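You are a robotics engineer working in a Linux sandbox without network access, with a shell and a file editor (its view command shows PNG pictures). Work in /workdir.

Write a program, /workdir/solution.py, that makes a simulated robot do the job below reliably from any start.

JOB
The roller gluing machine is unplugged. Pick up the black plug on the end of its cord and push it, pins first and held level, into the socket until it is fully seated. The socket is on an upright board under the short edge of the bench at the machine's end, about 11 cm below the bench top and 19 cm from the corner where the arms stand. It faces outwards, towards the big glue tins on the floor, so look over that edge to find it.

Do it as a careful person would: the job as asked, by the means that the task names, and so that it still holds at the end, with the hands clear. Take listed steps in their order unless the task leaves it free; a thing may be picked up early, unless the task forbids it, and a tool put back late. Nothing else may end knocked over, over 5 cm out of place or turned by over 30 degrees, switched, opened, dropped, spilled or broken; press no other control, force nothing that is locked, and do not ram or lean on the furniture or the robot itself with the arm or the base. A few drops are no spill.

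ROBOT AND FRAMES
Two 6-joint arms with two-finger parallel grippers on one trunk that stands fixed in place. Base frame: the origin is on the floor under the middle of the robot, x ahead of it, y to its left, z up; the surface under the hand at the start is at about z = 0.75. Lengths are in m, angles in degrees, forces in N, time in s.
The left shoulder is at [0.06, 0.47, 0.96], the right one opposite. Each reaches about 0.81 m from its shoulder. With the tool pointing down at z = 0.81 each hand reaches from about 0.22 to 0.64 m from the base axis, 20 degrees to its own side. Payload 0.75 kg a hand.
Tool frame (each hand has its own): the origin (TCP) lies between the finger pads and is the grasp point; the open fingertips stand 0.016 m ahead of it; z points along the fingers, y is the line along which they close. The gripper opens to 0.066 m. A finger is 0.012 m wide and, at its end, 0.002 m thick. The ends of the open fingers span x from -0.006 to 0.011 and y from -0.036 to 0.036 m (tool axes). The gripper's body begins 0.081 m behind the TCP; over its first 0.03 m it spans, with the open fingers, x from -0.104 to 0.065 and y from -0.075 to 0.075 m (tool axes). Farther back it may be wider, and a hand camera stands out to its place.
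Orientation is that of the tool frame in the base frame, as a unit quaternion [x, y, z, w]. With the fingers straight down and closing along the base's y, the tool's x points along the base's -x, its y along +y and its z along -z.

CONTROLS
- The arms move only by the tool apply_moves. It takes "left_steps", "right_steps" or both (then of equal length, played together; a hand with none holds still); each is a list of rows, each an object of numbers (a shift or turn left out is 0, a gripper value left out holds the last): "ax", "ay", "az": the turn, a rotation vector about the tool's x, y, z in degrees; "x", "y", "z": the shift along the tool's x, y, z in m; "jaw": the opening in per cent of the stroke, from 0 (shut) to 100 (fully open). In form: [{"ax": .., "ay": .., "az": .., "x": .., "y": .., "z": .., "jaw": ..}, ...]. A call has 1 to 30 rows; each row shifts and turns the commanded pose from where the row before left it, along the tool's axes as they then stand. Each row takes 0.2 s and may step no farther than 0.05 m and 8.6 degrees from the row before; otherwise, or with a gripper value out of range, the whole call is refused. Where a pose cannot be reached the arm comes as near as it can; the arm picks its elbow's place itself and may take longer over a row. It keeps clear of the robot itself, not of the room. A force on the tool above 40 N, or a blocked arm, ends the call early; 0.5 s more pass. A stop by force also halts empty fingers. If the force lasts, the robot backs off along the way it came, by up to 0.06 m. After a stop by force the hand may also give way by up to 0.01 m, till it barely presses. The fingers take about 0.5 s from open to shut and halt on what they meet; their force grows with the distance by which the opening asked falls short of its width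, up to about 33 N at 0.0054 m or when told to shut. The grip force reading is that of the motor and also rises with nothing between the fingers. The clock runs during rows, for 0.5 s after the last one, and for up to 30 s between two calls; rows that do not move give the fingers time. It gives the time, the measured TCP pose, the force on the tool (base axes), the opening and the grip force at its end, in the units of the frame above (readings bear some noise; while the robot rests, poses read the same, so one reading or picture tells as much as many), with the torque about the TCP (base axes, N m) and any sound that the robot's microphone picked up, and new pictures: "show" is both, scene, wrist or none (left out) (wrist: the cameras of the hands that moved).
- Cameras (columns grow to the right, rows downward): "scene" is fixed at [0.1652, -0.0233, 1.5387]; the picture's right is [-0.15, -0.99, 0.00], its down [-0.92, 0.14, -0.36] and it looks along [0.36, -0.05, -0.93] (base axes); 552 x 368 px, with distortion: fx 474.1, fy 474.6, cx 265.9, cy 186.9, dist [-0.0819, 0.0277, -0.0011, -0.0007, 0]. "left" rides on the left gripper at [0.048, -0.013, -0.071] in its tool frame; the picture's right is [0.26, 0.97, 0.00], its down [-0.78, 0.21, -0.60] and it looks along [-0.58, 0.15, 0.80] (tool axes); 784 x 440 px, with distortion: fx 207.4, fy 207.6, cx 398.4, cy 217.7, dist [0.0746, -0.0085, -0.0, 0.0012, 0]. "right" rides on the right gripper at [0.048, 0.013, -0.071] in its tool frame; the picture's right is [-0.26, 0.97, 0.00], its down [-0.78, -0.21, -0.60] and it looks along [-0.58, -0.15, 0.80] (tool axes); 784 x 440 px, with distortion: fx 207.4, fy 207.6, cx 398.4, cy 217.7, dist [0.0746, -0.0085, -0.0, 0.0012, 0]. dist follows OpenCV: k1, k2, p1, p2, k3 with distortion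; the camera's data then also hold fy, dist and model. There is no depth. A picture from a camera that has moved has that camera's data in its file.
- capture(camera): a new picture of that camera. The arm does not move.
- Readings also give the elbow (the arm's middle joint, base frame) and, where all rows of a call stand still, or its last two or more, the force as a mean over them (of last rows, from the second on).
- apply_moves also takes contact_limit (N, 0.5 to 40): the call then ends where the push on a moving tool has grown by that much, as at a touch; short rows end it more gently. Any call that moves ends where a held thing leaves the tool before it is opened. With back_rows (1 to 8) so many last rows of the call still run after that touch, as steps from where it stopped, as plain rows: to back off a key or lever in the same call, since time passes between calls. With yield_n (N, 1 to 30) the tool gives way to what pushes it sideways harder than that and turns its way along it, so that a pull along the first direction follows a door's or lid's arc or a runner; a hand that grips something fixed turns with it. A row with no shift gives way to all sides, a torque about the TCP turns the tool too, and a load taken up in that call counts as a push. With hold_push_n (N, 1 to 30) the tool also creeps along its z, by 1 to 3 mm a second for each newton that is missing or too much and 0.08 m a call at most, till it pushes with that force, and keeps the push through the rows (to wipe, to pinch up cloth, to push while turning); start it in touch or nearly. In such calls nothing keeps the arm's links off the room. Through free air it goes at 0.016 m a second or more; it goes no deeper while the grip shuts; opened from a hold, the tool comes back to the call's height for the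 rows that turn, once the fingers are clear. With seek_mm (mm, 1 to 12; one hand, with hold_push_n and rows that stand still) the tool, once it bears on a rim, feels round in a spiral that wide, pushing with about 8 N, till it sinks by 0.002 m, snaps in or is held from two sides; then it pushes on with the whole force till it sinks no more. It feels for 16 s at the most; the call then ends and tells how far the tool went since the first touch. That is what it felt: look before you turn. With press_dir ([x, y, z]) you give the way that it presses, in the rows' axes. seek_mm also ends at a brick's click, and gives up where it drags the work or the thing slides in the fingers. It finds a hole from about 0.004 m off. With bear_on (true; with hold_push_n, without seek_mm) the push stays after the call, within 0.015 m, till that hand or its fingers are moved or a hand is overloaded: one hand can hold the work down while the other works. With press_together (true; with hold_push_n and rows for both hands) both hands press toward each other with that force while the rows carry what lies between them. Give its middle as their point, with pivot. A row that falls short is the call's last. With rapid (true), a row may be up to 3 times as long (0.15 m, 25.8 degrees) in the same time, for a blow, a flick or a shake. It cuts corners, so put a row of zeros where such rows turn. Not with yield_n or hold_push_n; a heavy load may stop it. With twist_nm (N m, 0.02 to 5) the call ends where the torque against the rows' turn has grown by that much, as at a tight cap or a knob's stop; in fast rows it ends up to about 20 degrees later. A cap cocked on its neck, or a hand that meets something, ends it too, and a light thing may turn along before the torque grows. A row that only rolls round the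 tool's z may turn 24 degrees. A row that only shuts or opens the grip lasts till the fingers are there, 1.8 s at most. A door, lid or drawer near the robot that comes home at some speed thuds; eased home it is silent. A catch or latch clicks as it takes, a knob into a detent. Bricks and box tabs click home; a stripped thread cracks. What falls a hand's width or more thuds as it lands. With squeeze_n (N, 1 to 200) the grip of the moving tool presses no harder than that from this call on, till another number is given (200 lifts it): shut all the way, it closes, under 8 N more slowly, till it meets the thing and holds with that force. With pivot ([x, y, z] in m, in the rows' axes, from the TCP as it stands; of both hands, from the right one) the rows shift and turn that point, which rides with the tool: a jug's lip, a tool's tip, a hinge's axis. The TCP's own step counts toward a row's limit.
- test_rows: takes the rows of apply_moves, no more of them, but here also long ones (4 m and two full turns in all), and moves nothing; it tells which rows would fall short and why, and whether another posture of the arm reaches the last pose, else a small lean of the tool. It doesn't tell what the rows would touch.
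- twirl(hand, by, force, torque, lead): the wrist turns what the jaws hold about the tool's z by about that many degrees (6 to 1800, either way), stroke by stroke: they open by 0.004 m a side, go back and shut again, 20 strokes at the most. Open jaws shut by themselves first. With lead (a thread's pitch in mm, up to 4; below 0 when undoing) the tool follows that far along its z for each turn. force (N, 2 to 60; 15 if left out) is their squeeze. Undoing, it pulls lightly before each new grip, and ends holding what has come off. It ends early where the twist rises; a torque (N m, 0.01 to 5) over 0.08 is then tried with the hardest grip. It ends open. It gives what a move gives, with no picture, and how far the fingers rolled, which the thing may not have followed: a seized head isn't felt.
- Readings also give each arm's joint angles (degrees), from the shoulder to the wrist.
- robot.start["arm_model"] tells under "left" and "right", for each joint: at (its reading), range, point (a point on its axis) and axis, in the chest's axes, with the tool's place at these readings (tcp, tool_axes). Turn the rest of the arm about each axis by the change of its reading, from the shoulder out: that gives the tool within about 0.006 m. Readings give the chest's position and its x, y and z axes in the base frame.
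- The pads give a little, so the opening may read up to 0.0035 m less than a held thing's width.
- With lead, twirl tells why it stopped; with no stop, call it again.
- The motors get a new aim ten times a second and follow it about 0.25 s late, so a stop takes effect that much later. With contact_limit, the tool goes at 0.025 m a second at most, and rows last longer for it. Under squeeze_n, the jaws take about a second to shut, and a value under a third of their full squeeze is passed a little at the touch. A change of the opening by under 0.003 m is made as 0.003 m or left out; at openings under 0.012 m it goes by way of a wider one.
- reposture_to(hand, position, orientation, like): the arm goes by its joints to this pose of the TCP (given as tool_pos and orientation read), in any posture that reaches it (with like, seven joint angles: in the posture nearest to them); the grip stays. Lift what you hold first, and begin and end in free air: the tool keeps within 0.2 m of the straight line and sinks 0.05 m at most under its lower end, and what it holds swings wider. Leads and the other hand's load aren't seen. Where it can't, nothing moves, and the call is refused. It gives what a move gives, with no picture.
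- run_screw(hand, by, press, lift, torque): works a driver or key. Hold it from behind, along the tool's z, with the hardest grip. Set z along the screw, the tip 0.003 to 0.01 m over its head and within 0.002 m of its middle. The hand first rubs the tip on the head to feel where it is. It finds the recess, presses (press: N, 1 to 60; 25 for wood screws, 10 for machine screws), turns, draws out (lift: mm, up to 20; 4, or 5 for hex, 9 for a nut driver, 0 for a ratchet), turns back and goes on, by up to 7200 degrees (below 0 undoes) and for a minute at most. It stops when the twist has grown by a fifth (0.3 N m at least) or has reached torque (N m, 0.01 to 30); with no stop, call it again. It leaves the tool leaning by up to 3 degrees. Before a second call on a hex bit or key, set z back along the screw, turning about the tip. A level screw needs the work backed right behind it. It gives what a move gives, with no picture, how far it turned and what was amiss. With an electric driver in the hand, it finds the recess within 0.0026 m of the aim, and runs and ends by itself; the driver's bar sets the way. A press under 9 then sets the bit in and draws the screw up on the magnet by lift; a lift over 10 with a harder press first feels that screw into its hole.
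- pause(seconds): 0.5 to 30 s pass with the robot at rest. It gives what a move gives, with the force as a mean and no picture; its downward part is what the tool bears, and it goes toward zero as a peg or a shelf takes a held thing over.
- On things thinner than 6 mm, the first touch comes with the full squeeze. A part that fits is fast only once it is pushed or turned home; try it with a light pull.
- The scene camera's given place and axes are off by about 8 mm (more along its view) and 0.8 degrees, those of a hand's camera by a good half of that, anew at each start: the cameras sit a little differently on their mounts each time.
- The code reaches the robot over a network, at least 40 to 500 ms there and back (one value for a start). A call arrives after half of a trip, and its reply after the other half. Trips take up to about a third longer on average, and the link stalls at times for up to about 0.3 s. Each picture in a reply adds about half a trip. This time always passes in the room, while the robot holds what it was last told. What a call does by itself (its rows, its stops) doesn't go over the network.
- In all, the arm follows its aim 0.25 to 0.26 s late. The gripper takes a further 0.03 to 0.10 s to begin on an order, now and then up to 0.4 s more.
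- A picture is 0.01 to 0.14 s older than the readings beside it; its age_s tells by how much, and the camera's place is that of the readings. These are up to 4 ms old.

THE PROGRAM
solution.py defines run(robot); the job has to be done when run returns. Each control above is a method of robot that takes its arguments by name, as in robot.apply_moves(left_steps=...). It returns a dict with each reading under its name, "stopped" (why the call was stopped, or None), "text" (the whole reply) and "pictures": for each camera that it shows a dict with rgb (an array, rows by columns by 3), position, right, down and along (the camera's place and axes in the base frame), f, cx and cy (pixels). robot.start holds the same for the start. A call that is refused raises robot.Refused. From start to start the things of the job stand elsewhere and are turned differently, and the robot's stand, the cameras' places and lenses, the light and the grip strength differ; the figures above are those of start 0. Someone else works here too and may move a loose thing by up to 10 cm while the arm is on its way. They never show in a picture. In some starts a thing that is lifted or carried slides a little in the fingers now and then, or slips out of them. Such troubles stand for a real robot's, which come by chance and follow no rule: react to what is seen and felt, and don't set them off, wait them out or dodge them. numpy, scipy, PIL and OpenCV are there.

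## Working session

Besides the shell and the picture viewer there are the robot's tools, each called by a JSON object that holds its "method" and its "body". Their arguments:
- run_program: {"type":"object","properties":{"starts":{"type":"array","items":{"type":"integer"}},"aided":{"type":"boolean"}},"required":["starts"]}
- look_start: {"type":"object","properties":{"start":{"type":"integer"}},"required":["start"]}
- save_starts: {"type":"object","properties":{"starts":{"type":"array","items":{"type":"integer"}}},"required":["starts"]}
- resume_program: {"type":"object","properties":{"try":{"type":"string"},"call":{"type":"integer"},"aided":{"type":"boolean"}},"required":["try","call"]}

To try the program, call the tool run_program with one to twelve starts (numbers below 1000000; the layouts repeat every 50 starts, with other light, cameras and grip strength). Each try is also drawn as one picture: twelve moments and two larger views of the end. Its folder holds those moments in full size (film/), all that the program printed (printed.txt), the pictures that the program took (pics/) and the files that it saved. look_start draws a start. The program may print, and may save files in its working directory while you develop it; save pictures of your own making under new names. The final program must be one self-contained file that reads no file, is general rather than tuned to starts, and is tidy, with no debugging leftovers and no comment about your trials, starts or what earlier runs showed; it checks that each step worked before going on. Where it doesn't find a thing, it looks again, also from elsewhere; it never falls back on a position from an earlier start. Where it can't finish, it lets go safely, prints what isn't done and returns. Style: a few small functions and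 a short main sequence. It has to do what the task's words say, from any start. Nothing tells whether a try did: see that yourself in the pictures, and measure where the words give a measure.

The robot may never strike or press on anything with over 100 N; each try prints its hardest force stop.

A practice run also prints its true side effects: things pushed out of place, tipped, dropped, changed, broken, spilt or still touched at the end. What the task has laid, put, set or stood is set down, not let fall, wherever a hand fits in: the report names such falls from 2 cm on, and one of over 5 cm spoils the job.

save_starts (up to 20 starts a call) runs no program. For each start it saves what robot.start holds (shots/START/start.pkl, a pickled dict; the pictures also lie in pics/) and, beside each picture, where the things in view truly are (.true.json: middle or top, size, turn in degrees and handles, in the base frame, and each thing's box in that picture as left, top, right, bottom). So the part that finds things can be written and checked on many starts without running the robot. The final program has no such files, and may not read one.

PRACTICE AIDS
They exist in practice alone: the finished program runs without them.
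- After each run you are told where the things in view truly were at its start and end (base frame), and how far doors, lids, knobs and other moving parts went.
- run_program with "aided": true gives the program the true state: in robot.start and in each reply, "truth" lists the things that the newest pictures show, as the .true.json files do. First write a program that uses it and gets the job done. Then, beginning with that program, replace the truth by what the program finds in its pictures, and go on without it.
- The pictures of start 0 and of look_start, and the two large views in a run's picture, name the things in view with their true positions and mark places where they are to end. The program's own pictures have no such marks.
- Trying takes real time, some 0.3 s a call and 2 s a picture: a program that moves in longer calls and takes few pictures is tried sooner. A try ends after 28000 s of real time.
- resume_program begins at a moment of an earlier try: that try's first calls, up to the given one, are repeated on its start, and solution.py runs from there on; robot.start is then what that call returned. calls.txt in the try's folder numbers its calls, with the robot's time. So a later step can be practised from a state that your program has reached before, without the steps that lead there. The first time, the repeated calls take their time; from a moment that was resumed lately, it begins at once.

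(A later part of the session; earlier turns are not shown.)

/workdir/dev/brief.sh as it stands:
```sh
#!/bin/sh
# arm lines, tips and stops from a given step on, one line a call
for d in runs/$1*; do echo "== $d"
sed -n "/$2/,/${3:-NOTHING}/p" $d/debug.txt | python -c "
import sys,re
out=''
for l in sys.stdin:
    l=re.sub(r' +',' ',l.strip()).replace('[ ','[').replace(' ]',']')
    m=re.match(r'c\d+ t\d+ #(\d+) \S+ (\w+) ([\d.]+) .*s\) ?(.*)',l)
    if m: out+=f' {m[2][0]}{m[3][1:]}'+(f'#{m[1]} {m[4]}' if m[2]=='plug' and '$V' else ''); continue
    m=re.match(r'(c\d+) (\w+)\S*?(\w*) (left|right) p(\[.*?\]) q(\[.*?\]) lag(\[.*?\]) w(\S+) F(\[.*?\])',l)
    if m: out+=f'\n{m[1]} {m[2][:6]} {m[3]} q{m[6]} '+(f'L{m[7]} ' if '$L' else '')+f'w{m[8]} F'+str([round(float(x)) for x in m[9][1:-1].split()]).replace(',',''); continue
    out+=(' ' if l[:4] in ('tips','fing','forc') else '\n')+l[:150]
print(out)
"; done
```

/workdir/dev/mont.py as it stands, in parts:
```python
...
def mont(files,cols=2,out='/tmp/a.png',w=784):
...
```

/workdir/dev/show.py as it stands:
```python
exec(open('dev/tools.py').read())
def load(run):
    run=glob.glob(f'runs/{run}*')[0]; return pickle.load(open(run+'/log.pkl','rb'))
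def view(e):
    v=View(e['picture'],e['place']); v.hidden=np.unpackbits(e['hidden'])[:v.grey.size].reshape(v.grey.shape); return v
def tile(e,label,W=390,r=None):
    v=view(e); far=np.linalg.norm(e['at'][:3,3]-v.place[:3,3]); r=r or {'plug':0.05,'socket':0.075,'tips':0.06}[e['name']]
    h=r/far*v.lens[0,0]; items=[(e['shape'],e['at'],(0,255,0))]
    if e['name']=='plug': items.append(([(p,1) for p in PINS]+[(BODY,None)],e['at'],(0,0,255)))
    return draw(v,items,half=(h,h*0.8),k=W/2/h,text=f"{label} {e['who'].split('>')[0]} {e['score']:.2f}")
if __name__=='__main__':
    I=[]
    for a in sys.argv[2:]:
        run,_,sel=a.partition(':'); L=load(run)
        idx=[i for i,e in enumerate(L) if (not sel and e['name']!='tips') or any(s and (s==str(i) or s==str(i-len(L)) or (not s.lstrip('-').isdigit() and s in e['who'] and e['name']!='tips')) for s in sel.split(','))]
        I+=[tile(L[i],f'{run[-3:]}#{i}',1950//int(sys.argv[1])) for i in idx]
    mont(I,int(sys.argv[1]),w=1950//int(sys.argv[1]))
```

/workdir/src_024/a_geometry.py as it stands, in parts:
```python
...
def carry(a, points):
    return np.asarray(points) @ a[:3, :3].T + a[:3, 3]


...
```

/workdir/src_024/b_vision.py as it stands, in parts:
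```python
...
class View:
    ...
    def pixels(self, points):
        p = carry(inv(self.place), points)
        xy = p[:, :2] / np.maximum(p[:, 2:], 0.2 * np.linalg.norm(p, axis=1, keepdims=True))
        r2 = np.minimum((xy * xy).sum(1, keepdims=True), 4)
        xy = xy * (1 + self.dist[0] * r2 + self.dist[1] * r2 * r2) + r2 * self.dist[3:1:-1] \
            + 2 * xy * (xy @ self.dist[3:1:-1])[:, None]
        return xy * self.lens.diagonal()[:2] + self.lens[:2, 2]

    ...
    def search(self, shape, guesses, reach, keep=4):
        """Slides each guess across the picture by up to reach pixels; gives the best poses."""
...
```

```bash
cd /workdir && dev/brief.sh 025_start7 "bring_to_socket" "TROUBLE" | cut -c1-200 | head -60
```

```text
== runs/025_start7

c30 fetch_ lead_to q[41.8 26.1 106.2 57. 18.9 -68.4] w9.4 F[12 -10 -9] p.83
c32 fetch_ lead_to q[37.4 43.5 104. 92.2 22.3 -114.3] w9.6 F[-9 6 8] p.84 s.87 tips [-7.2 -45.4 65.9 1.6 0.2 3.] T66/90
c34 fetch_ lead_to q[41.4 50.8 97. 102.7 19.7 -122.] w9.6 F[-8 8 9] p.85 s.83 tips [-2.2 -14.1 29.3 1.3 -0.2 1.1] T30/90
c36 fetch_ lead_to q[42.4 53.8 93.5 104.2 19.8 -122.9] w9.6 F[-7 8 10] p.83 s.86 tips [0. -4. 14.3 0.7 0.1 0.7] T15/91 p.82 s.85 tips [-0.1 -4.1 14.3 0.6 0.5 0.8] T15/91
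c39 fetch_ lead_to q[43.1 55. 92.8 108.9 19.4 -126.5] w9.6 F[-8 9 8] p.81 s.81 tips [-1.4 1.8 9.5 0.7 -0.5 0.7] T10/91
c41 fetch_ lead_to q[43.2 55.2 92.2 108.6 19.4 -126.7] w9.6 F[-8 8 10] p.82 s.81 tips [0.8 1.2 7.6 0.6 -0.9 0.5] T8/91
c43 fetch_ lead_to q[43.2 55.4 92. 109.3 20.2 -128.] w9.6 F[-10 9 9] p.78 s.83 tips [0.1 -0.2 4.4 -1.1 0.4 -0.8] T5/92
c45 fetch_ lead_to q[43.7 55.5 91.9 110. 19.4 -126.1] w9.6 F[-8 10 9] p.76 s.81 tips [0.2 0.1 2.9 -1.5 -1.3 0.3] T3/92
c47 fetch_ lead_to q[44. 55.5 91.5 108.2 18.6 -125.8] w9.6 F[-7 9 8] p.77 s.79 tips [-1.6 2.7 0.3 1.9 1.3 0.9] T2/91
c49 fetch_ lead_to q[43.6 55.5 91.6 108.9 19.5 -126.] w9.6 F[9 -11 -15] p.75 s.83 tips [0.7 -2.1 3. -3. -1. -0.8] T3/92
c51 fetch_ lead_to q[44.1 55.6 91.2 107.9 18.5 -125.2] w9.6 F[-7 9 10] p.76 s.78 tips [-1.4 3.2 0.3 1.3 1.3 0.9] T1/91
c53 fetch_ lead_to q[44. 55. 91.7 108.7 18.3 -125.1] w9.6 F[10 -11 -16] p.77 s.81 tips [0.6 -3.9 2.7 -2.7 -1.4 -1.] T2/91
c55 fetch_ lead_to q[44.5 55.4 91. 106.5 17.5 -123.7] w9.6 F[-8 10 10] p.71 s.79 tips [-0.1 -3.4 2.7 -5.9 -2.3 -2.5] T0/90
c57 fetch_ lead_to q[45.3 55.7 90.3 105.4 15.5 -123.9] w9.6 F[-6 9 10] p.78 s.79 tips [0.3 1.2 0.5 -3.5 -0.3 -3.2] T-1/88
c59 fetch_ lead_to q[45.7 55.8 90. 104.1 14.3 -121.5] w9.6 F[-1 2 -10] p.80 s.80 tips [-0.6 3.5 -0.1 -1.8 -1.2 -2.4] T0/88
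c61 fetch_ lead_to q[45.5 55. 90.6 104.8 14.9 -122.2] w9.6 F[7 -10 -16] p.79 s.79 tips [0.4 -1.3 -0.5 0.6 -0.8 -1.6] T0/87
c63 fetch_ lead_to q[45. 55.6 90.1 103.9 16.4 -120.9] w9.6 F[-7 7 11] p.77 s.79 tips [0.5 3.9 -3.2 4.3 0.1 0.6] T-2/88
c65 fetch_ lead_to q[44.1 55.7 90.2 104.4 18.5 -121.] w9.6 F[0 -2 3] p.75 s.80 tips [-0.5 2.3 -3. 3.7 1.8 2.5] T-2/89
c67 fetch_ lead_to q[43.7 55.8 90.6 106.8 19.7 -122.5] w9.6 F[10 -11 -15] p.72 s.79 tips [-0. 2.4 -3. 3.5 0.3 3.5] T-1/90
c69 fetch_ lead_to q[43.5 56.1 90.4 107.9 20.8 -124.4] w9.6 F[-10 9 8] p.77 s.80 tips [0.7 3. -3.8 5.2 -0.7 3.8] T-2/88
c71 fetch_ lead_to q[42.8 56.6 90.6 109.7 23.3 -127.7] w9.6 F[2 -3 2] p.81 s.81 tips [-0.3 2.1 -3.3 3.2 1.4 3.4] T-2/89
c73 fetch_ lead_to q[42.6 56.9 90.6 111.8 24.4 -130.2] w9.6 F[-7 11 10] p.79 s.81 tips [0.5 2.4 -4.6 5. 0.7 3.] T-3/87
c75 fetch_ lead_to q[42. 57.1 91.2 114.5 26.7 -132.8] w9.6 F[2 -4 4] p.81 s.82 tips [0.3 1.5 -4. 4.8 0.4 3.3] T-2/87
c77 fetch_ lead_to q[41.1 57.8 91.4 116. 29.6 -135.1] w9.6 F[3 -3 3] p.80 s.83 tips [0.6 0.6 -3.1 1.7 1.9 3.3] T-2/89
c79 fetch_ lead_to q[41.5 57.8 91.5 117. 29.2 -135.6] w9.6 F[0 6 5] p.81 s.82 tips [0.3 1.6 -4.6 2.9 0.8 3.3] T-3/88
c81 fetch_ lead_to q[41.5 58.1 91.5 119.4 30.6 -139.2] w9.6 F[-10 14 13] p.80 s.83 tips [0.2 1.3 -3.9 6.6 2.4 3.1] T-3/84
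c83 fetch_ lead_to q[40.5 59.2 91.8 122.6 34.7 -141.3] w9.6 F[2 -4 3] p.80 s.83 tips [0.8 0.7 -3.1 4.8 1.8 5.7] T-2/84
c85 fetch_ lead_to q[40.1 60. 92.4 125.8 37.8 -145.4] w9.6 F[2 1 4] p.81 s.83 tips [0.7 0.9 -4.1 4.6 1.1 4.9] T-2/86
c87 fetch_ lead_to q[39.7 61. 93.1 129.2 41.5 -150.2] w9.6 F[3 -3 2] p.81 s.83 tips [0.5 0.3 -4.3 2.1 1.8 3.3] T-3/88
c89 fetch_ lead_to q[39.9 61.4 93.2 131.5 42.7 -152.9] w9.6 F[1 5 9] p.81 s.81 tips [1.2 0.8 -3.8 3.4 2.8 2.8] T-3/85
c91 fetch_ lead_to q[39.9 62. 93.7 134.1 44.9 -154.9] w9.6 F[3 2 6] p.81 s.81 tips [1.1 0.4 -3.8 1.8 3.1 2.9] T-3/86
c93 fetch_ lead_to q[40.4 62.2 94.1 137.4 46.2 -157.6] w9.6 F[1 6 9] p.77 s.80 tips [0.6 0.2 -3.8 5.2 4.2 3.1] T-3/83
c95 fetch_ lead_to q[40.7 63.5 95. 142.4 50.4 -160.1] w9.6 F[4 2 6] p.79 s.85 tips [-0.7 -0.2 -3.3 2.1 4.1 3.6] T-3/85
c97 fetch_ lead_to q[41.4 64.5 95.7 147. 53.4 -163.2] w9.2 F[1 4 6] p.77 s.85 tips [-0.4 0.1 -3. 1.9 2. 4.] T-2/86
c99 fetch_ lead_to q[42. 65.4 95.2 149.8 55.9 -166.] w9.6 F[-9 15 18] p.82 s.85 tips [0.9 1.3 -2.7 10.5 -1.7 5.5] T-2/79
c101 fetch_ lead_to q[41.5 69.2 93.5 150.5 64.5 -168.] w9.6 F[-7 5 10] p.83 s.85 tips [1. 0.5 -2.2 11.5 -0.9 4.6] T-2/79
c103 fetch_ lead_to q[41.9 69.7 93.6 152. 65.8 -169.2] w9.6 F[2 0 4] p.82 s.84 tips [0.1 0.6 -3.1 10.7 -1.8 3.8] T-3/78
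c105 fetch_ lead_to q[42.3 69.7 93.6 152.9 66.1 -169.8] w9.6 F[5 -1 1] p.81 s.83 tips [0.4 0.6 -3.7 11.6 -3.7 3.6] T-3/78
c107 fetch_ lead_to q[41.9 69.7 93.5 151.6 66. -169.3] w9.6 F[-8 6 8] p.82 s.84 tips [0.3 0.4 -3.3 11.8 -3.3 3.4] T-3/78
c109 fetch_ lead_to q[41.9 69.8 93.2 151.4 66.2 -169.] w9.6 F[-8 9 9] p.81 s.83 tips [0.7 0.4 -3.7 13. -4.4 3.9] T-3/76
c111 fetch_ lead_to q[41.6 69.8 92.9 150.2 65.9 -168.5] w9.6 F[-8 8 7] p.80 s.84 tips [0.8 1. -3. 12.9 -2.7 3.3] T-3/76
c113 fetch_ lead_to q[41.8 69.8 93.1 150.9 66. -168.1] w9.6 F[8 -4 -4] p.82 s.83 tips [0.7 1. -2.7 12.6 -4. 4.] T-3/76
c115 fetch_ lead_to q[41.5 69.9 93.1 150.2 66.2 -168.] w9.6 F[-5 5 7] p.82 s.84 tips [0.3 0.5 -2.7 13.3 -4. 3.8] T-2/76
c117 fetch_ lead_to q[41.3 69.9 92.9 149.5 66.3 -167.6] w9.6 F[-7 8 8] p.80 s.83 tips [0.2 0.4 -2.5 14. -3.7 4.1] T-2/75
c119 fetch_ lead_to q[41.3 69.9 92.9 149.5 66.3 -167.6] w9.6 F[-8 8 7] p.80 s.82 tips [0.4 0.3 -2.5 14. -4. 3.9] T-2/75
c121 fetch_ lead_to q[41.3 69.8 92.7 149.2 66.2 -167.6] w9.6 F[-8 8 9] p.77 s.82 tips [0.7 2. -1.1 17.6 -4.4 4.7] T-2/73
c123 fetch_ lead_to q[40.5 69.8 93.8 147.9 68.5 -166.7] w9.6 F[4 -5 -3] p.79 s.80 tips [-2.6 0.7 6.5 17.7 -3.1 5.3] T4/73
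c125 fetch_ lead_to q[41.1 69.8 93.3 148.4 67.9 -166.8] w9.6 F[-8 7 6] p.79 s.80 tips [-3.3 -0.8 -0.3 19.4 -4.5 5.7] T-1/72
c127 fetch_ lead_to q[40.2 69.8 93.9 147.7 68.6 -167.3] w9.6 F[4 -5 -2] p.74 s.83 tips [-1.3 0.2 7.6 19.4 -4.2 5.3] T7/72
TROUBLE the pins did not go into the holes
```

```bash
cd /workdir && grep -E "start_pins" runs/025_start7/debug.txt | head -48 | sed -E 's/fetch_and_start>start_pins>//; s/\([0-9.]+s\)//; s/ +/ /g; s/\{.*//' | cut -c1-190; echo; for s in 10 13; do dev/brief.sh 025_start$s "start_pins" "press_home" | cut -c1-200 | sed 's/fetch_ lead_to//'; done
```

```text
c38 t68 #29 sight>follow plug 0.82 at [424. 42.7 646.5] [111.5 -86.1 112.7] d [-0.1 -0.1 0.1 -0. 0.2 0.1] T[430. 46. 645.] y0.0 t91
c38 t68 #30 sight>follow socket 0.85 at [423.1 -2.8 643.7] [126.1 -86.5 126.8] d [-0. -0. 0.1 -0. -0.2 0. ] 
 c39 go>reach>lead_to left p[424.2 42.3 681.4] q[ 43.1 55. 92.8 108.9 19.4 -126.5] lag[ 0.1 0.6 -0.3 0.2 -0.1 -0.4] w9.6 F[-7.8 8.7 8.4] 
c40 t70 #31 sight>follow plug 0.81 at [422.7 37.1 640.3] [115.6 -86.2 115.9] d [ 0.2 0.3 -0.2 0.1 -0.2 0.1] T[428. 41. 639.] y1.0 t91
c40 t70 #32 sight>follow socket 0.81 at [423.9 -3.3 643.3] [130.6 -86.5 131.4] d [ 0.8 0.4 -0.5 -0.2 0.1 -0.2] 
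 c41 go>reach>lead_to left p[426.1 40.1 682.1] q[ 43.2 55.2 92.2 108.6 19.4 -126.7] lag[ 0. 0.7 -0.1 1.9 0.4 -1.9] w9.6 F[-8.3 8.1 10.5] 
c42 t72 #33 sight>follow plug 0.82 at [425.2 34.6 641.1] [119.4 -86.6 120.2] d [-0. -0.1 0.1 0.2 0.1 0.2] T[431. 39. 640.] y0.0 t91
c42 t72 #34 sight>follow socket 0.81 at [423.8 -3.8 643.6] [131.7 -86.6 133.5] d [-0.1 -0.2 -0.5 0. 1. -0.1] 
 c43 go>reach>lead_to left p[425.6 37.6 682.9] q[ 43.2 55.4 92. 109.3 20.2 -128. ] lag[ 0. 0.7 -0.1 1.6 0.4 -1.5] w9.6 F[-9.8 8.7 9.2] 
c44 t74 #35 sight>follow plug 0.78 at [424.7 32.2 642.1] [146. -86.2 147.3] d [-0.1 -0.3 0.4 -1. -0.4 -0.8] T[430. 36. 641.] y-1.0 t92
c44 t74 #36 sight>follow socket 0.83 at [423.8 -3.2 643.9] [125.4 -86.5 126.4] d [-0. -0.3 0.7 0.2 -0.8 0.3] 
 c45 go>reach>lead_to left p[424.7 35.7 682.2] q[ 43.7 55.5 91.9 110. 19.4 -126.1] lag[ 0. 0.6 -0.3 0.9 -0. -0.8] w9.6 F[-7.7 10.5 9.3] 
c46 t76 #37 sight>follow plug 0.76 at [423.1 30.4 641.7] [138.9 -85.3 138. ] d [-0. -0. 0.1 -0.2 -0.3 -0.1] T[429. 34. 640.] y1.0 t92
c46 t76 #38 sight>follow socket 0.81 at [423.5 -3.4 643.8] [126. -86.6 126.4] d [-0.3 0.1 -0.2 0. -0.6 -0.1] 
 c47 go>reach>lead_to left p[423.4 33.9 681.7] q[ 44. 55.5 91.5 108.2 18.6 -125.8] lag[ 0. 0.6 -0.3 0.7 0. -1.1] w9.6 F[-7. 8.8 8.3] 
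c48 t78 #39 sight>follow plug 0.77 at [422.8 27.9 640.2] [ 91.2 -86.3 93.1] d [ 0.4 1. -1.3 2.3 1.4 1.7] T[428. 33. 640.] y0.0 t91
c48 t78 #40 sight>follow socket 0.79 at [423.5 -3.3 643. ] [125.5 -86.6 126.1] d [0.1 0.8 0.1 0. 0.3 0. ] 
 c49 go>reach>lead_to left p[425.3 35.2 682.7] q[ 43.6 55.5 91.6 108.9 19.5 -126. ] lag[-0.1 -2. 0.6 1. 0.1 -0.8] w9.6 F[ 8.8 -10.7 -15.1] 
c50 t80 #41 sight>follow plug 0.75 at [423.8 30.8 642.8] [158.3 -85. 157.2] d [-0.8 -1.5 2.1 -3.7 -2.3 -2.4] T[429. 34. 641.] y1.0 t92
c50 t80 #42 sight>follow socket 0.83 at [423.5 -3.1 643.3] [121. -86.8 121. ] d [-0. -0.3 0.1 0.4 -0.6 -0.1] 
 c51 go>reach>lead_to left p[423.5 33.1 681. ] q[ 44.1 55.6 91.2 107.9 18.5 -125.2] lag[ 0.2 0.6 -0.4 0.1 -0.4 -0.3] w9.6 F[-6.9 9.3 9.5] 
c52 t82 #43 sight>follow plug 0.76 at [422.6 27.4 639.3] [ 93.7 -86.4 95. ] d [ 0.5 1.5 -1.9 3.5 1.9 2.1] T[428. 32. 639.] y0.0 t91
c52 t82 #44 sight>follow socket 0.78 at [423.5 -3.9 642.5] [120.3 -86.9 120.3] d [-0.1 0.8 -0.7 0.1 -0. -0.1] 
 c53 go>reach>lead_to left p[425. 34. 685.3] q[ 44. 55. 91.7 108.7 18.3 -125.1] lag[-0.3 -1.8 0.4 0.8 0.5 -1. ] w9.6 F[ 9.9 -10.7 -15.7] 
c54 t85 #45 sight>follow plug 0.77 at [423.6 29.9 645.2] [151.9 -86. 150.6] d [-0.6 -1.2 1.7 -2.9 -1.7 -1.9] T[429. 33. 643.] y1.0 t91
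c54 t85 #46 sight>follow socket 0.81 at [423.5 -3.8 643.2] [106.1 -87. 106.2] d [ 0. -0.6 0. 0.7 0.1 0.2] 
 c55 go>reach>lead_to left p[423.8 32. 682.1] q[ 44.5 55.4 91. 106.5 17.5 -123.7] lag[ 0.2 0.7 -0.3 1.2 -0.3 -1.3] w9.6 F[-8.4 9.9 9.5] 
c56 t87 #47 sight>follow plug 0.71 at [422.4 29.8 642.3] [177.9 -83. 175.8] d [-0.5 -0.8 1.3 -4.6 -1.4 -1. ] T[429. 31. 640.] y1.0 t90
c56 t87 #48 sight>follow socket 0.79 at [423.5 -3.7 642.7] [110.7 -87. 111. ] d [ 0. 0.4 0.1 -0.2 0.2 -0.1] 
 c57 go>reach>lead_to left p[423.7 29.7 679.5] q[ 45.3 55.7 90.3 105.4 15.5 -123.9] lag[ 0.2 0.7 -0.6 -0.8 -0.3 0.9] w9.6 F[-6.5 9.2 9.7] 
c58 t89 #49 sight>follow plug 0.78 at [423.9 27.6 639. ] [-172.8 -85.2 -173.3] d [ 0.3 1. -0.9 0.6 0.8 0.7] T[429. 30. 637.] y0.0 t88
c58 t89 #50 sight>follow socket 0.79 at [423.9 -3.8 642.8] [116.7 -87. 116.5] d [ 0.4 -0.1 -0.1 -0.3 -0.5 -0.2] 
 c59 go>reach>lead_to left p[422.6 29. 677.9] q[ 45.7 55.8 90. 104.1 14.3 -121.5] lag[ 0.3 -2.2 -0.4 1.1 -0.3 -0.8] w9.6 F[ -1.4 2.3 -10. ] 
c60 t92 #51 sight>follow plug 0.80 at [422.3 27.3 637.1] [174.4 -86.7 173.3] d [ 0.1 0.3 -0.2 0.8 0. 0.5] T[428. 31. 636.] y1.0 t88
c60 t92 #52 sight>follow socket 0.80 at [423.7 -3.4 642.4] [119.1 -86.9 119.2] d [-0.2 0.4 0.4 -0.2 0.3 0.1] 
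 c61 go>reach>lead_to left p[424.2 29. 684.5] q[ 45.5 55. 90.6 104.8 14.9 -122.2] lag[-0.3 -1.9 0.2 -1.7 0.5 1.4] w9.6 F[ 7.2 -10.5 -16.3] 
c62 t93 #53 sight>follow plug 0.79 at [423.6 27.3 643.3] [136.6 -88.5 135.8] d [-0.1 0.2 0.2 2.9 0.2 0.6] T[429. 31. 642.] y1.0 t87
c62 t93 #54 sight>follow socket 0.79 at [423.6 -3.3 642.5] [123.1 -86.8 123. ] d [-0.1 -0.2 0.1 -0.2 -0.2 -0.1] 
 c63 go>reach>lead_to left p[424.4 28.6 682.4] q[ 45. 55.6 90.1 103.9 16.4 -120.9] lag[-0.2 0.7 -0.5 -0.6 0.4 0.2] w9.6 F[-7.3 7.4 11.3] 
c64 t96 #55 sight>follow plug 0.77 at [423.8 24.7 640.5] [ 52.3 -85.7 52.7] d [ 0.5 0.9 -1.2 4.7 1.1 1.4] T[429. 29. 640.] y1.0 t88
c64 t96 #56 sight>follow socket 0.79 at [423.2 -3. 643. ] [121.2 -86.7 121.4] d [-0.4 -0.4 0.3 0.1 0.3 0.1] 
 c65 go>reach>lead_to left p[425.4 29.4 683.5] q[ 44.1 55.7 90.2 104.4 18.5 -121. ] lag[-0.3 0.5 0.6 1.3 0.8 -1.4] w9.6 F[-0.3 -1.8 2.6] 
c66 t98 #57 sight>follow plug 0.75 at [423.6 25.1 641.9] [ 67.8 -84.2 70. ] d [-0.2 -0.2 0.7 1.4 1.6 0.6] T[429. 29. 641.] y1.0 t89
c66 t98 #58 sight>follow socket 0.80 at [423.1 -2.8 643.1] [118.1 -86.7 118.3] d [-0.2 -0.1 0.2 0.2 0. 0.1] 
 c67 go>reach>lead_to left p[425.3 30.7 683.4] q[ 43.7 55.8 90.6 106.8 19.7 -122.5] lag[-0.2 -2.1 0.4 0.3 0.4 -0.4] w9.6 F[ 10.2 -10.7 -15.4] 
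c68 t100 #59 sight>follow plug 0.72 at [423.2 25.1 641.8] [ 74.9 -83.4 75.2] d [ 0.2 0.2 -0.3 0.5 -1. 0.4] T[429. 30. 641.] y2.0 t90
c68 t100 #60 sight>follow socket 0.79 at [423.1 -2.8 643.2] [121.4 -86.5 121.4] d [ 0.1 -0.1 0. -0.3 -0.3 0.1] 
 c69 go>reach>lead_to left p[426.1 29.1 684. ] q[ 43.5 56.1 90.4 107.9 20.8 -124.4] lag[ 0. 0.6 -0.5 0.6 0.3 -0.4] w9.6 F[-9.9 8.6 8.2] 

== runs/025_start10
 p.77 s.82 tips [-0.4 -6.4 12.5 0.7 0.2 1.2] T13/90
c41  q[48.5 57.3 82.9 70.2 8.9 -76.8] w9.5 F[-6 7 12] p.80 s.80 tips [-0.9 0.9 6.8 0.6 -0.8 0.8] T8/90
c43  q[48.6 57.7 82.5 72.3 8.7 -79.] w9.5 F[-6 7 12] p.77 s.78 tips [-1.4 2.6 3.9 1. -0.2 0.9] T5/90
c45  q[48.7 57.8 82.1 76.1 8.4 -81.4] w9.5 F[0 1 -7] p.77 s.81 tips [2.2 -0.9 0.1 -0. -1.1 0.8] T1/91
c47  q[48.8 57.8 82.2 73.3 8.4 -79.8] w9.5 F[8 -7 -17] p.78 s.76 tips [-1.2 1.8 2. 1.3 0.1 0.2] T3/90
c49  q[48.6 57.6 82.6 74.9 9. -81.5] w9.5 F[8 -10 -17] p.77 s.76 tips [-2.1 1.1 2.8 0.9 0.4 0.9] T5/90
c51  q[48.7 57.9 82.1 74.4 8.5 -78.9] w9.5 F[-5 8 10] p.77 s.79 tips [1.1 1.1 1.2 -0.3 -1.4 1.4] T2/91
c53  q[49. 57.8 81.9 72.7 8.2 -78.3] w9.5 F[2 -2 -9] p.78 s.77 tips [0.4 0.5 0. 0.6 0. 1.1] T1/90
c55  q[49.2 57.9 81.8 72. 7.8 -77.6] w9.5 F[2 0 -9] p.79 s.78 tips [0. -0.3 -1.4 0.2 -0.1 0.3] T-1/90
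c57  q[49.4 58.1 81.6 72.4 7.3 -77.6] w9.5 F[-6 6 8] p.78 s.78 tips [0.4 2.4 -0.6 2. -0.5 0.7] T0/89
c59  q[49.1 57.8 81.8 71.2 7.9 -76.8] w9.5 F[5 -6 -16] p.78 s.79 tips [1.1 -0. 0.1 2.3 -0.8 1.] T1/89
c61  q[49.2 57.9 81.4 70. 8. -75.6] w9.5 F[-7 7 9] p.78 s.78 tips [0.4 0.9 -2.4 2.7 -0.7 1.4] T-1/89
c63  q[49.3 58.2 81. 69.2 8. -75.2] w9.5 F[-6 9 10] p.77 s.78 tips [0.4 1.4 -3.4 2.8 -0.3 1.] T-2/89
c65  q[49.3 58.5 80.4 69.8 8.5 -75.7] w9.5 F[-6 8 10] p.78 s.79 tips [-0. 2.5 -6.7 4.1 0.6 1.6] T-5/89
c67  q[49.4 58.2 81.4 74.7 8.1 -79.6] w9.5 F[9 -7 -19] p.72 s.79 tips [0.4 2.5 -4.7 2.5 -4.5 2.1] T-3/90
c69  q[48.7 58.1 81.2 73.1 10. -81.4] w9.5 F[-1 1 -8] p.74 s.79 tips [0.3 1. -2.8 3.1 -2.5 0.3] T-1/89
c71  q[48.1 58.4 80.5 74.4 11.7 -83.4] w9.6 F[-8 7 10] p.77 s.81 tips [0.1 0.9 -2.2 4.5 -0.9 2.3] T-2/86
c73  q[47.9 58.7 80.2 76.7 12.1 -86.4] w9.6 F[-7 8 10] p.77 s.80 tips [0.4 2. -3.6 5.4 -0.1 2.4] T-2/86
c75  q[47.8 58.7 80. 77.4 12.6 -87.5] w9.6 F[1 -4 -11] p.78 s.80 tips [0.6 1.5 -2.8 7.9 0.2 3.5] T-2/83
c77  q[47.4 58.7 80. 79.1 13.4 -89.4] w9.5 F[7 -7 -14] p.80 s.80 tips [0.7 1.1 -2.2 9.3 -0.2 4.7] T-1/82
c79  q[47.1 58.7 80. 81.5 14.1 -92.2] w9.5 F[8 -8 -16] p.80 s.81 tips [1.1 0.1 -1.1 9.6 0.2 5.1] T-1/81
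c81  q[44.9 59. 86.7 122.3 22.3 -135.3] w9.5 F[2 -3 4] p.81 s.80 tips [-2.7 2. 7.3 4.7 -0.4 4.9] T8/85
c83  q[44.8 60.2 88.5 134.9 27.9 -150.1] w9.5 F[2 -4 4] p.83 s.81 tips [-1.7 -0.8 2.8 0.5 0.1 1.3] T4/89
c85  q[44.7 60.9 87.4 135.3 28.3 -150.5] w9.5 F[-7 7 9] p.83 s.81 tips [1. 1.2 -0.3 0.7 0.5 1.1] T1/90
c87  q[45. 61. 87.3 135.5 28.5 -150.6] w9.5 F[-6 10 8] p.82 s.82 tips [-0.8 0.2 -2.6 0.4 0.6 0.8] T-1/90
c89  q[45.3 61.5 86.3 135.9 28.1 -150.9] w9.5 F[-11 13 11] p.80 s.83 tips [0.6 0.9 -6.7 1.3 -0.2 0.5] T-5/89
c91  q[45.3 61.8 86. 136.2 28.5 -151.3] w9.5 F[-9 14 13] p.81 s.82 tips [0.6 0.4 -8.1 0.7 0.1 0.3] T-7/89
c93 press_ relax q[45.2 61.8 85.8 135.4 28.6 -150.6] w9.5 F[-2 3 -2]
== runs/025_start13
 p.77 s.82 tips [-2. -4.8 12.1 -0.4 0.5 0.7] T14/91
c39  q[35.4 53.7 93. 95. 16.1 -117.5] w9.5 F[-9 8 9] p.80 s.83 tips [0.3 0.3 6.8 0.1 -0.1 0.1] T8/90
c41  q[35.7 53.9 92.4 93.6 15.8 -116.3] w9.5 F[-9 7 9] p.79 s.82 tips [-0.4 0.1 4. -0. 0. -0.1] T6/90
c43  q[35.9 54.1 92.2 95.7 15.6 -116.2] w9.5 F[-8 7 9] p.79 s.82 tips [2.2 -0.8 1.2 -0.9 -2.3 0.8] T3/91
c45  q[35.9 54.1 92.3 93.8 16.1 -116.9] w9.5 F[9 -7 -13] p.79 s.79 tips [-2.4 0.6 1.8 -0.6 0.5 -0.3] T4/90
c47  q[35.9 54. 92.4 93. 15.7 -114.8] w9.5 F[6 -4 -13] p.77 s.82 tips [-2.3 2. 3.9 -0.1 -0.6 0.9] T5/90
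c49  q[36.1 54. 91.8 90.3 15.2 -112.6] w9.5 F[-1 2 -8] p.78 s.82 tips [-0.6 0.9 2.2 0.4 0.3 0.5] T4/89
c51  q[36.3 54. 91.7 90. 15.2 -113.1] w9.5 F[-1 2 -9] p.78 s.81 tips [-1.2 0.8 1.2 0.6 0.6 0.1] T3/89
c53  q[36.4 54.1 91.2 90.3 15. -111.6] w9.5 F[-6 7 9] p.79 s.79 tips [0.6 -0.6 -1.8 -0.2 -1.1 0.6] T0/90
c55  q[36.6 54.5 90.8 89.3 15. -110.8] w9.5 F[-9 8 10] p.80 s.78 tips [0.6 1.1 -3.2 0. -0.6 0.3] T-2/89
c57  q[36.8 54.7 90.4 89.1 14.9 -110.6] w9.5 F[-8 9 9] p.80 s.80 tips [1.3 1.4 -5.9 0.2 -3.9 0.7] T-4/89
c59  q[36.6 55. 89.7 87.1 15.9 -110.8] w9.5 F[-9 7 8] p.81 s.81 tips [1.1 1.9 -6.9 1.2 -1.3 0.5] T-5/89
c61  q[36.3 55.2 89.5 88. 16.7 -112.3] w9.5 F[-7 7 10] p.81 s.81 tips [1. 2.2 -7.9 1.7 -0.3 1.] T-6/89
c63  q[36.1 55.4 89.3 88.2 17.4 -112.4] w9.5 F[-10 12 12] p.80 s.80 tips [1.1 2.7 -8.6 2.1 -0.3 1.7] T-7/90
c65 press_ relax q[36.2 55.4 89.4 88.2 17.2 -112.] w9.5 F[9 -5 -7]
```

```bash
cd /workdir && python dev/show.py 4 025_start7:29,37,39,41,43,45,47,55,59,71,83,91
```

```text
(no output)
```

View /tmp/a.png

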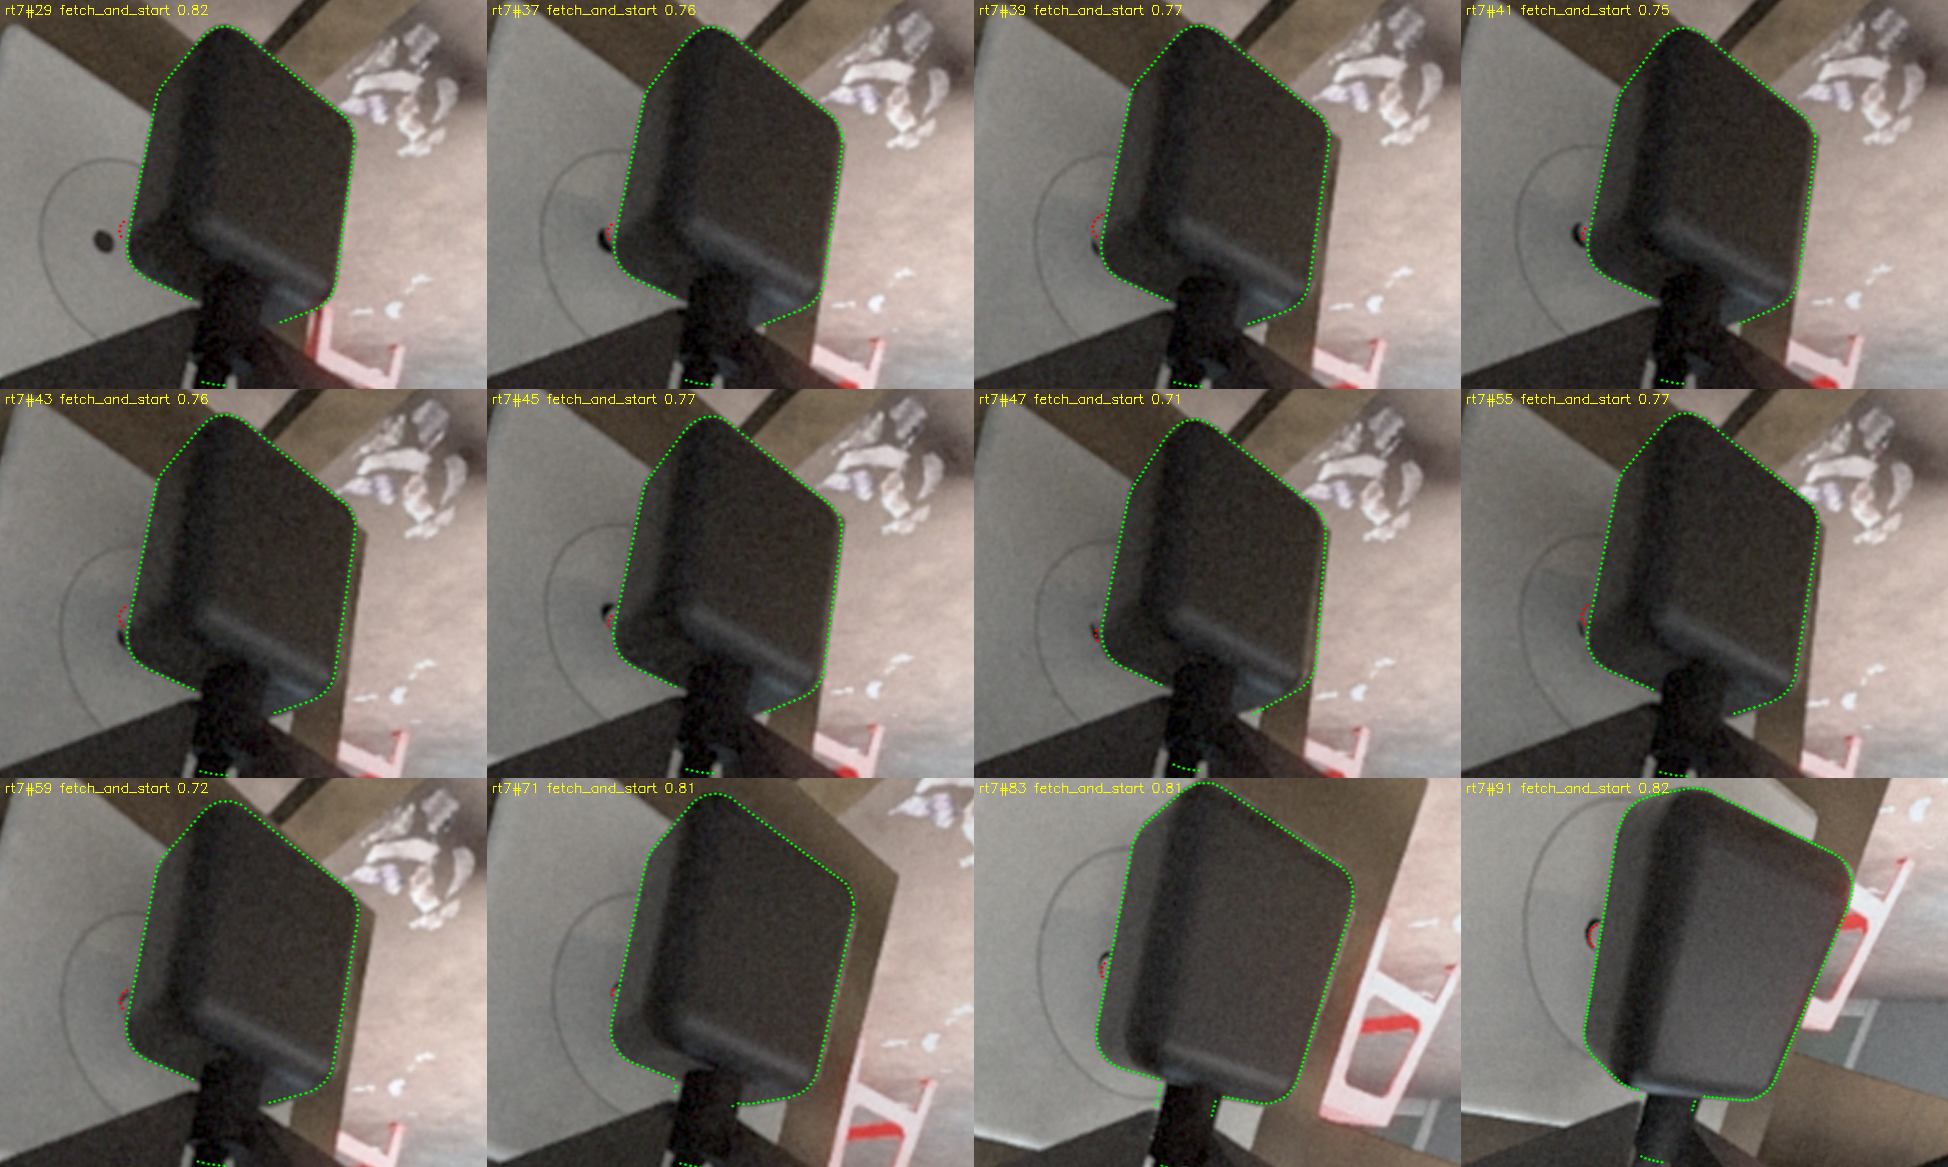

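```bash
cd /workdir && cat > dev/lags.py <<'EOF'
import re,glob,sys,numpy as np
np.set_printoptions(precision=2,suppress=True,linewidth=200)
def seq(run,pat='start_pins|bring_to_socket',side='left'):
    out=[]
    for l in open(run+'/debug.txt'):
        m=re.match(r'\s+c(\d+) (\S+) '+side+r' p\[(.*?)\] q\[(.*?)\] lag\[(.*?)\]',l)
        if m and re.search(pat,m[2]): out.append((int(m[1]),np.array(m[4].split(),float),np.array(m[5].split(),float)))
    return out
if __name__=='__main__':
  for run in sys.argv[1:]:
    run=glob.glob(f'runs/{run}')[0]; S=seq(run); print(run)
    for (c0,q0,l0),(c,q,l) in list(zip(S,S[1:]))[1:16]: print(c,'dq',q-q0,'lag',l,'sum',round(l[3]+l[5],1))
EOF
python dev/lags.py 025_start13 025_start10 025_start7
```

```text
runs/025_start13
34 dq [ 2.4  6.1 -4.8  8.6  0.4 -9.1] lag [ 0.   0.4 -0.5  0.   0.3 -0.2] sum -0.2
36 dq [ 1.5  2.3 -2.3  6.6  0.1 -5.6] lag [-0.1  0.5 -0.4  0.5  0.2 -0.8] sum -0.3
39 dq [ 1.   0.9 -1.   1.2 -1.6 -0.1] lag [-0.2  0.6 -0.5  0.3 -0.1 -0.8] sum -0.5
41 dq [ 0.3  0.2 -0.6 -1.4 -0.3  1.2] lag [-0.1  0.6 -0.4  1.4  0.2 -2.1] sum -0.7
43 dq [ 0.2  0.2 -0.2  2.1 -0.2  0.1] lag [-0.1  0.6 -0.6 -0.7 -0.1  0.7] sum 0.0
45 dq [ 0.   0.   0.1 -1.9  0.5 -0.7] lag [-0.1 -1.8  0.3 -0.1 -0.1 -0.1] sum -0.2
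47 dq [ 0.  -0.1  0.1 -0.8 -0.4  2.1] lag [-0.1 -1.7  0.2  0.8 -0.3 -1.1] sum -0.3
49 dq [ 0.2  0.  -0.6 -2.7 -0.5  2.2] lag [-0.1 -1.7 -0.4  1.5 -0.1 -2.1] sum -0.6
51 dq [ 0.2  0.  -0.1 -0.3  0.  -0.5] lag [-0.1 -1.7 -0.6  1.  -0.2 -1.6] sum -0.6
53 dq [ 0.1  0.1 -0.5  0.3 -0.2  1.5] lag [-0.3  0.7 -0.4  0.9 -0.1 -1.3] sum -0.4
55 dq [ 0.2  0.4 -0.4 -1.   0.   0.8] lag [-0.1  0.5 -0.4  0.7 -0.  -1.4] sum -0.7
57 dq [ 0.2  0.2 -0.4 -0.2 -0.1  0.2] lag [ 0.1  0.5 -0.4  1.2  0.1 -1.7] sum -0.5
59 dq [-0.2  0.3 -0.7 -2.   1.  -0.2] lag [-0.1  0.5 -0.5  0.5  0.4 -1.3] sum -0.8
61 dq [-0.3  0.2 -0.2  0.9  0.8 -1.5] lag [ 0.1  0.4 -0.7 -0.6  0.5  0.3] sum -0.3
63 dq [-0.2  0.2 -0.2  0.2  0.7 -0.1] lag [ 0.3  0.3 -0.6  0.7  0.3 -0.3] sum 0.4
runs/025_start10
36 dq [ 2.5  5.9 -5.4  7.6 -0.4 -6.6] lag [ 0.2  0.9 -0.5  1.4 -0.5 -1.1] sum 0.3
38 dq [  0.    3.3  -4.    9.4   2.4 -11.6] lag [ 0.1  0.8 -0.1  2.6 -0.1 -2.6] sum 0.0
41 dq [ 0.8  1.5 -1.2  2.4 -1.  -1.5] lag [ 0.1  0.7 -0.2  2.2 -0.6 -2.6] sum -0.4
43 dq [ 0.1  0.4 -0.4  2.1 -0.2 -2.2] lag [-0.   0.7 -0.3  1.7  0.3 -2.2] sum -0.5
45 dq [ 0.1  0.1 -0.4  3.8 -0.3 -2.4] lag [-0.1 -2.1 -0.3 -2.1 -0.2  2.1] sum 0.0
47 dq [ 0.1  0.   0.1 -2.8  0.   1.6] lag [ 0.1 -2.2  0.5  1.3 -0.2 -1.9] sum -0.6
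49 dq [-0.2 -0.2  0.4  1.6  0.6 -1.7] lag [-0.3 -2.2  0.2 -1.9  0.1  2. ] sum 0.1
51 dq [ 0.1  0.3 -0.5 -0.5 -0.5  2.6] lag [ 0.1  0.5 -0.   0.6 -0.4 -0.6] sum 0.0
53 dq [ 0.3 -0.1 -0.2 -1.7 -0.3  0.6] lag [ 0.2 -2.2 -0.2  0.7 -0.5 -1. ] sum -0.3
55 dq [ 0.2  0.1 -0.1 -0.7 -0.4  0.7] lag [ 0.3 -2.2 -0.1  1.4 -0.7 -1.4] sum 0.0
57 dq [ 0.2  0.2 -0.2  0.4 -0.5  0. ] lag [ 0.2  0.7 -0.4  1.  -0.2 -1.5] sum -0.5
59 dq [-0.3 -0.3  0.2 -1.2  0.6  0.8] lag [-0.2 -2.3  0.7  2.3  0.  -2.6] sum -0.3
61 dq [ 0.1  0.1 -0.4 -1.2  0.1  1.2] lag [ 0.2  0.6 -0.3  0.3  0.2 -0.6] sum -0.3
63 dq [ 0.1  0.3 -0.4 -0.8  0.   0.4] lag [ 0.4  0.6 -0.5  2.1  0.2 -2.1] sum 0.0
65 dq [ 0.   0.3 -0.6  0.6  0.5 -0.5] lag [ 0.6  0.5 -0.4  0.6 -0.2 -0.3] sum 0.3
runs/025_start7
34 dq [ 4.   7.3 -7.  10.5 -2.6 -7.7] lag [-0.1  0.9 -0.4  0.9  0.2 -1.5] sum -0.6
36 dq [ 1.   3.  -3.5  1.5  0.1 -0.9] lag [ 0.2  0.7 -0.1  2.4  0.1 -2.4] sum 0.0
39 dq [ 0.7  1.2 -0.7  4.7 -0.4 -3.6] lag [ 0.1  0.6 -0.3  0.2 -0.1 -0.4] sum -0.2
41 dq [ 0.1  0.2 -0.6 -0.3  0.  -0.2] lag [ 0.   0.7 -0.1  1.9  0.4 -1.9] sum 0.0
43 dq [ 0.   0.2 -0.2  0.7  0.8 -1.3] lag [ 0.   0.7 -0.1  1.6  0.4 -1.5] sum 0.1
45 dq [ 0.5  0.1 -0.1  0.7 -0.8  1.9] lag [ 0.   0.6 -0.3  0.9 -0.  -0.8] sum 0.1
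47 dq [ 0.3  0.  -0.4 -1.8 -0.8  0.3] lag [ 0.   0.6 -0.3  0.7  0.  -1.1] sum -0.4
49 dq [-0.4  0.   0.1  0.7  0.9 -0.2] lag [-0.1 -2.   0.6  1.   0.1 -0.8] sum 0.2
51 dq [ 0.5  0.1 -0.4 -1.  -1.   0.8] lag [ 0.2  0.6 -0.4  0.1 -0.4 -0.3] sum -0.2
53 dq [-0.1 -0.6  0.5  0.8 -0.2  0.1] lag [-0.3 -1.8  0.4  0.8  0.5 -1. ] sum -0.2
55 dq [ 0.5  0.4 -0.7 -2.2 -0.8  1.4] lag [ 0.2  0.7 -0.3  1.2 -0.3 -1.3] sum -0.1
57 dq [ 0.8  0.3 -0.7 -1.1 -2.  -0.2] lag [ 0.2  0.7 -0.6 -0.8 -0.3  0.9] sum 0.1
59 dq [ 0.4  0.1 -0.3 -1.3 -1.2  2.4] lag [ 0.3 -2.2 -0.4  1.1 -0.3 -0.8] sum 0.3
61 dq [-0.2 -0.8  0.6  0.7  0.6 -0.7] lag [-0.3 -1.9  0.2 -1.7  0.5  1.4] sum -0.3
63 dq [-0.5  0.6 -0.5 -0.9  1.5  1.3] lag [-0.2  0.7 -0.5 -0.6  0.4  0.2] sum -0.4
```

```bash
cd /workdir && cat > /tmp/t.py <<'EOF'
exec(open('dev/show.py').read().split("if __name__")[0])
I=[]
for run,pick in (('025_start7',0),('025_start13',0),('024_start9',0),('025_start7',1),('025_start13',1),('024_start9',1)):
    L=load(run); S=[e for e in L if e['name']=='socket']
    e=max([e for e in S[:3]],key=lambda e:e['score']) if pick==0 else [e for e in S if 'sight' in e['who']][1]
    v=view(e); 
    x,y=np.meshgrid(np.arange(-0.16,0.16,0.0005),np.arange(-0.13,0.13,0.0005))
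    P=carry(e['at'],np.dstack([x,y,np.full(x.shape,-0.0095)]).reshape(-1,3))
    im=cv2.remap(v.rgb[...,::-1],np.float32(v.pixels(P).reshape(*x.shape,2)),None,cv2.INTER_LINEAR)
    im=np.ascontiguousarray((255*(np.clip(im,0,255)/255)**0.7).astype('u1'))
    for k in range(-140,141,20):
        for j in range(-120,121,20): cv2.circle(im,(int((k+160)*2),int((j+130)*2)),2 if k and j else 3,(0,255,0) if k and j else (0,0,255),-1)
    I.append(im)
mont(I,3,w=640)
EOF
python /tmp/t.py
```

```text
(no output)
```

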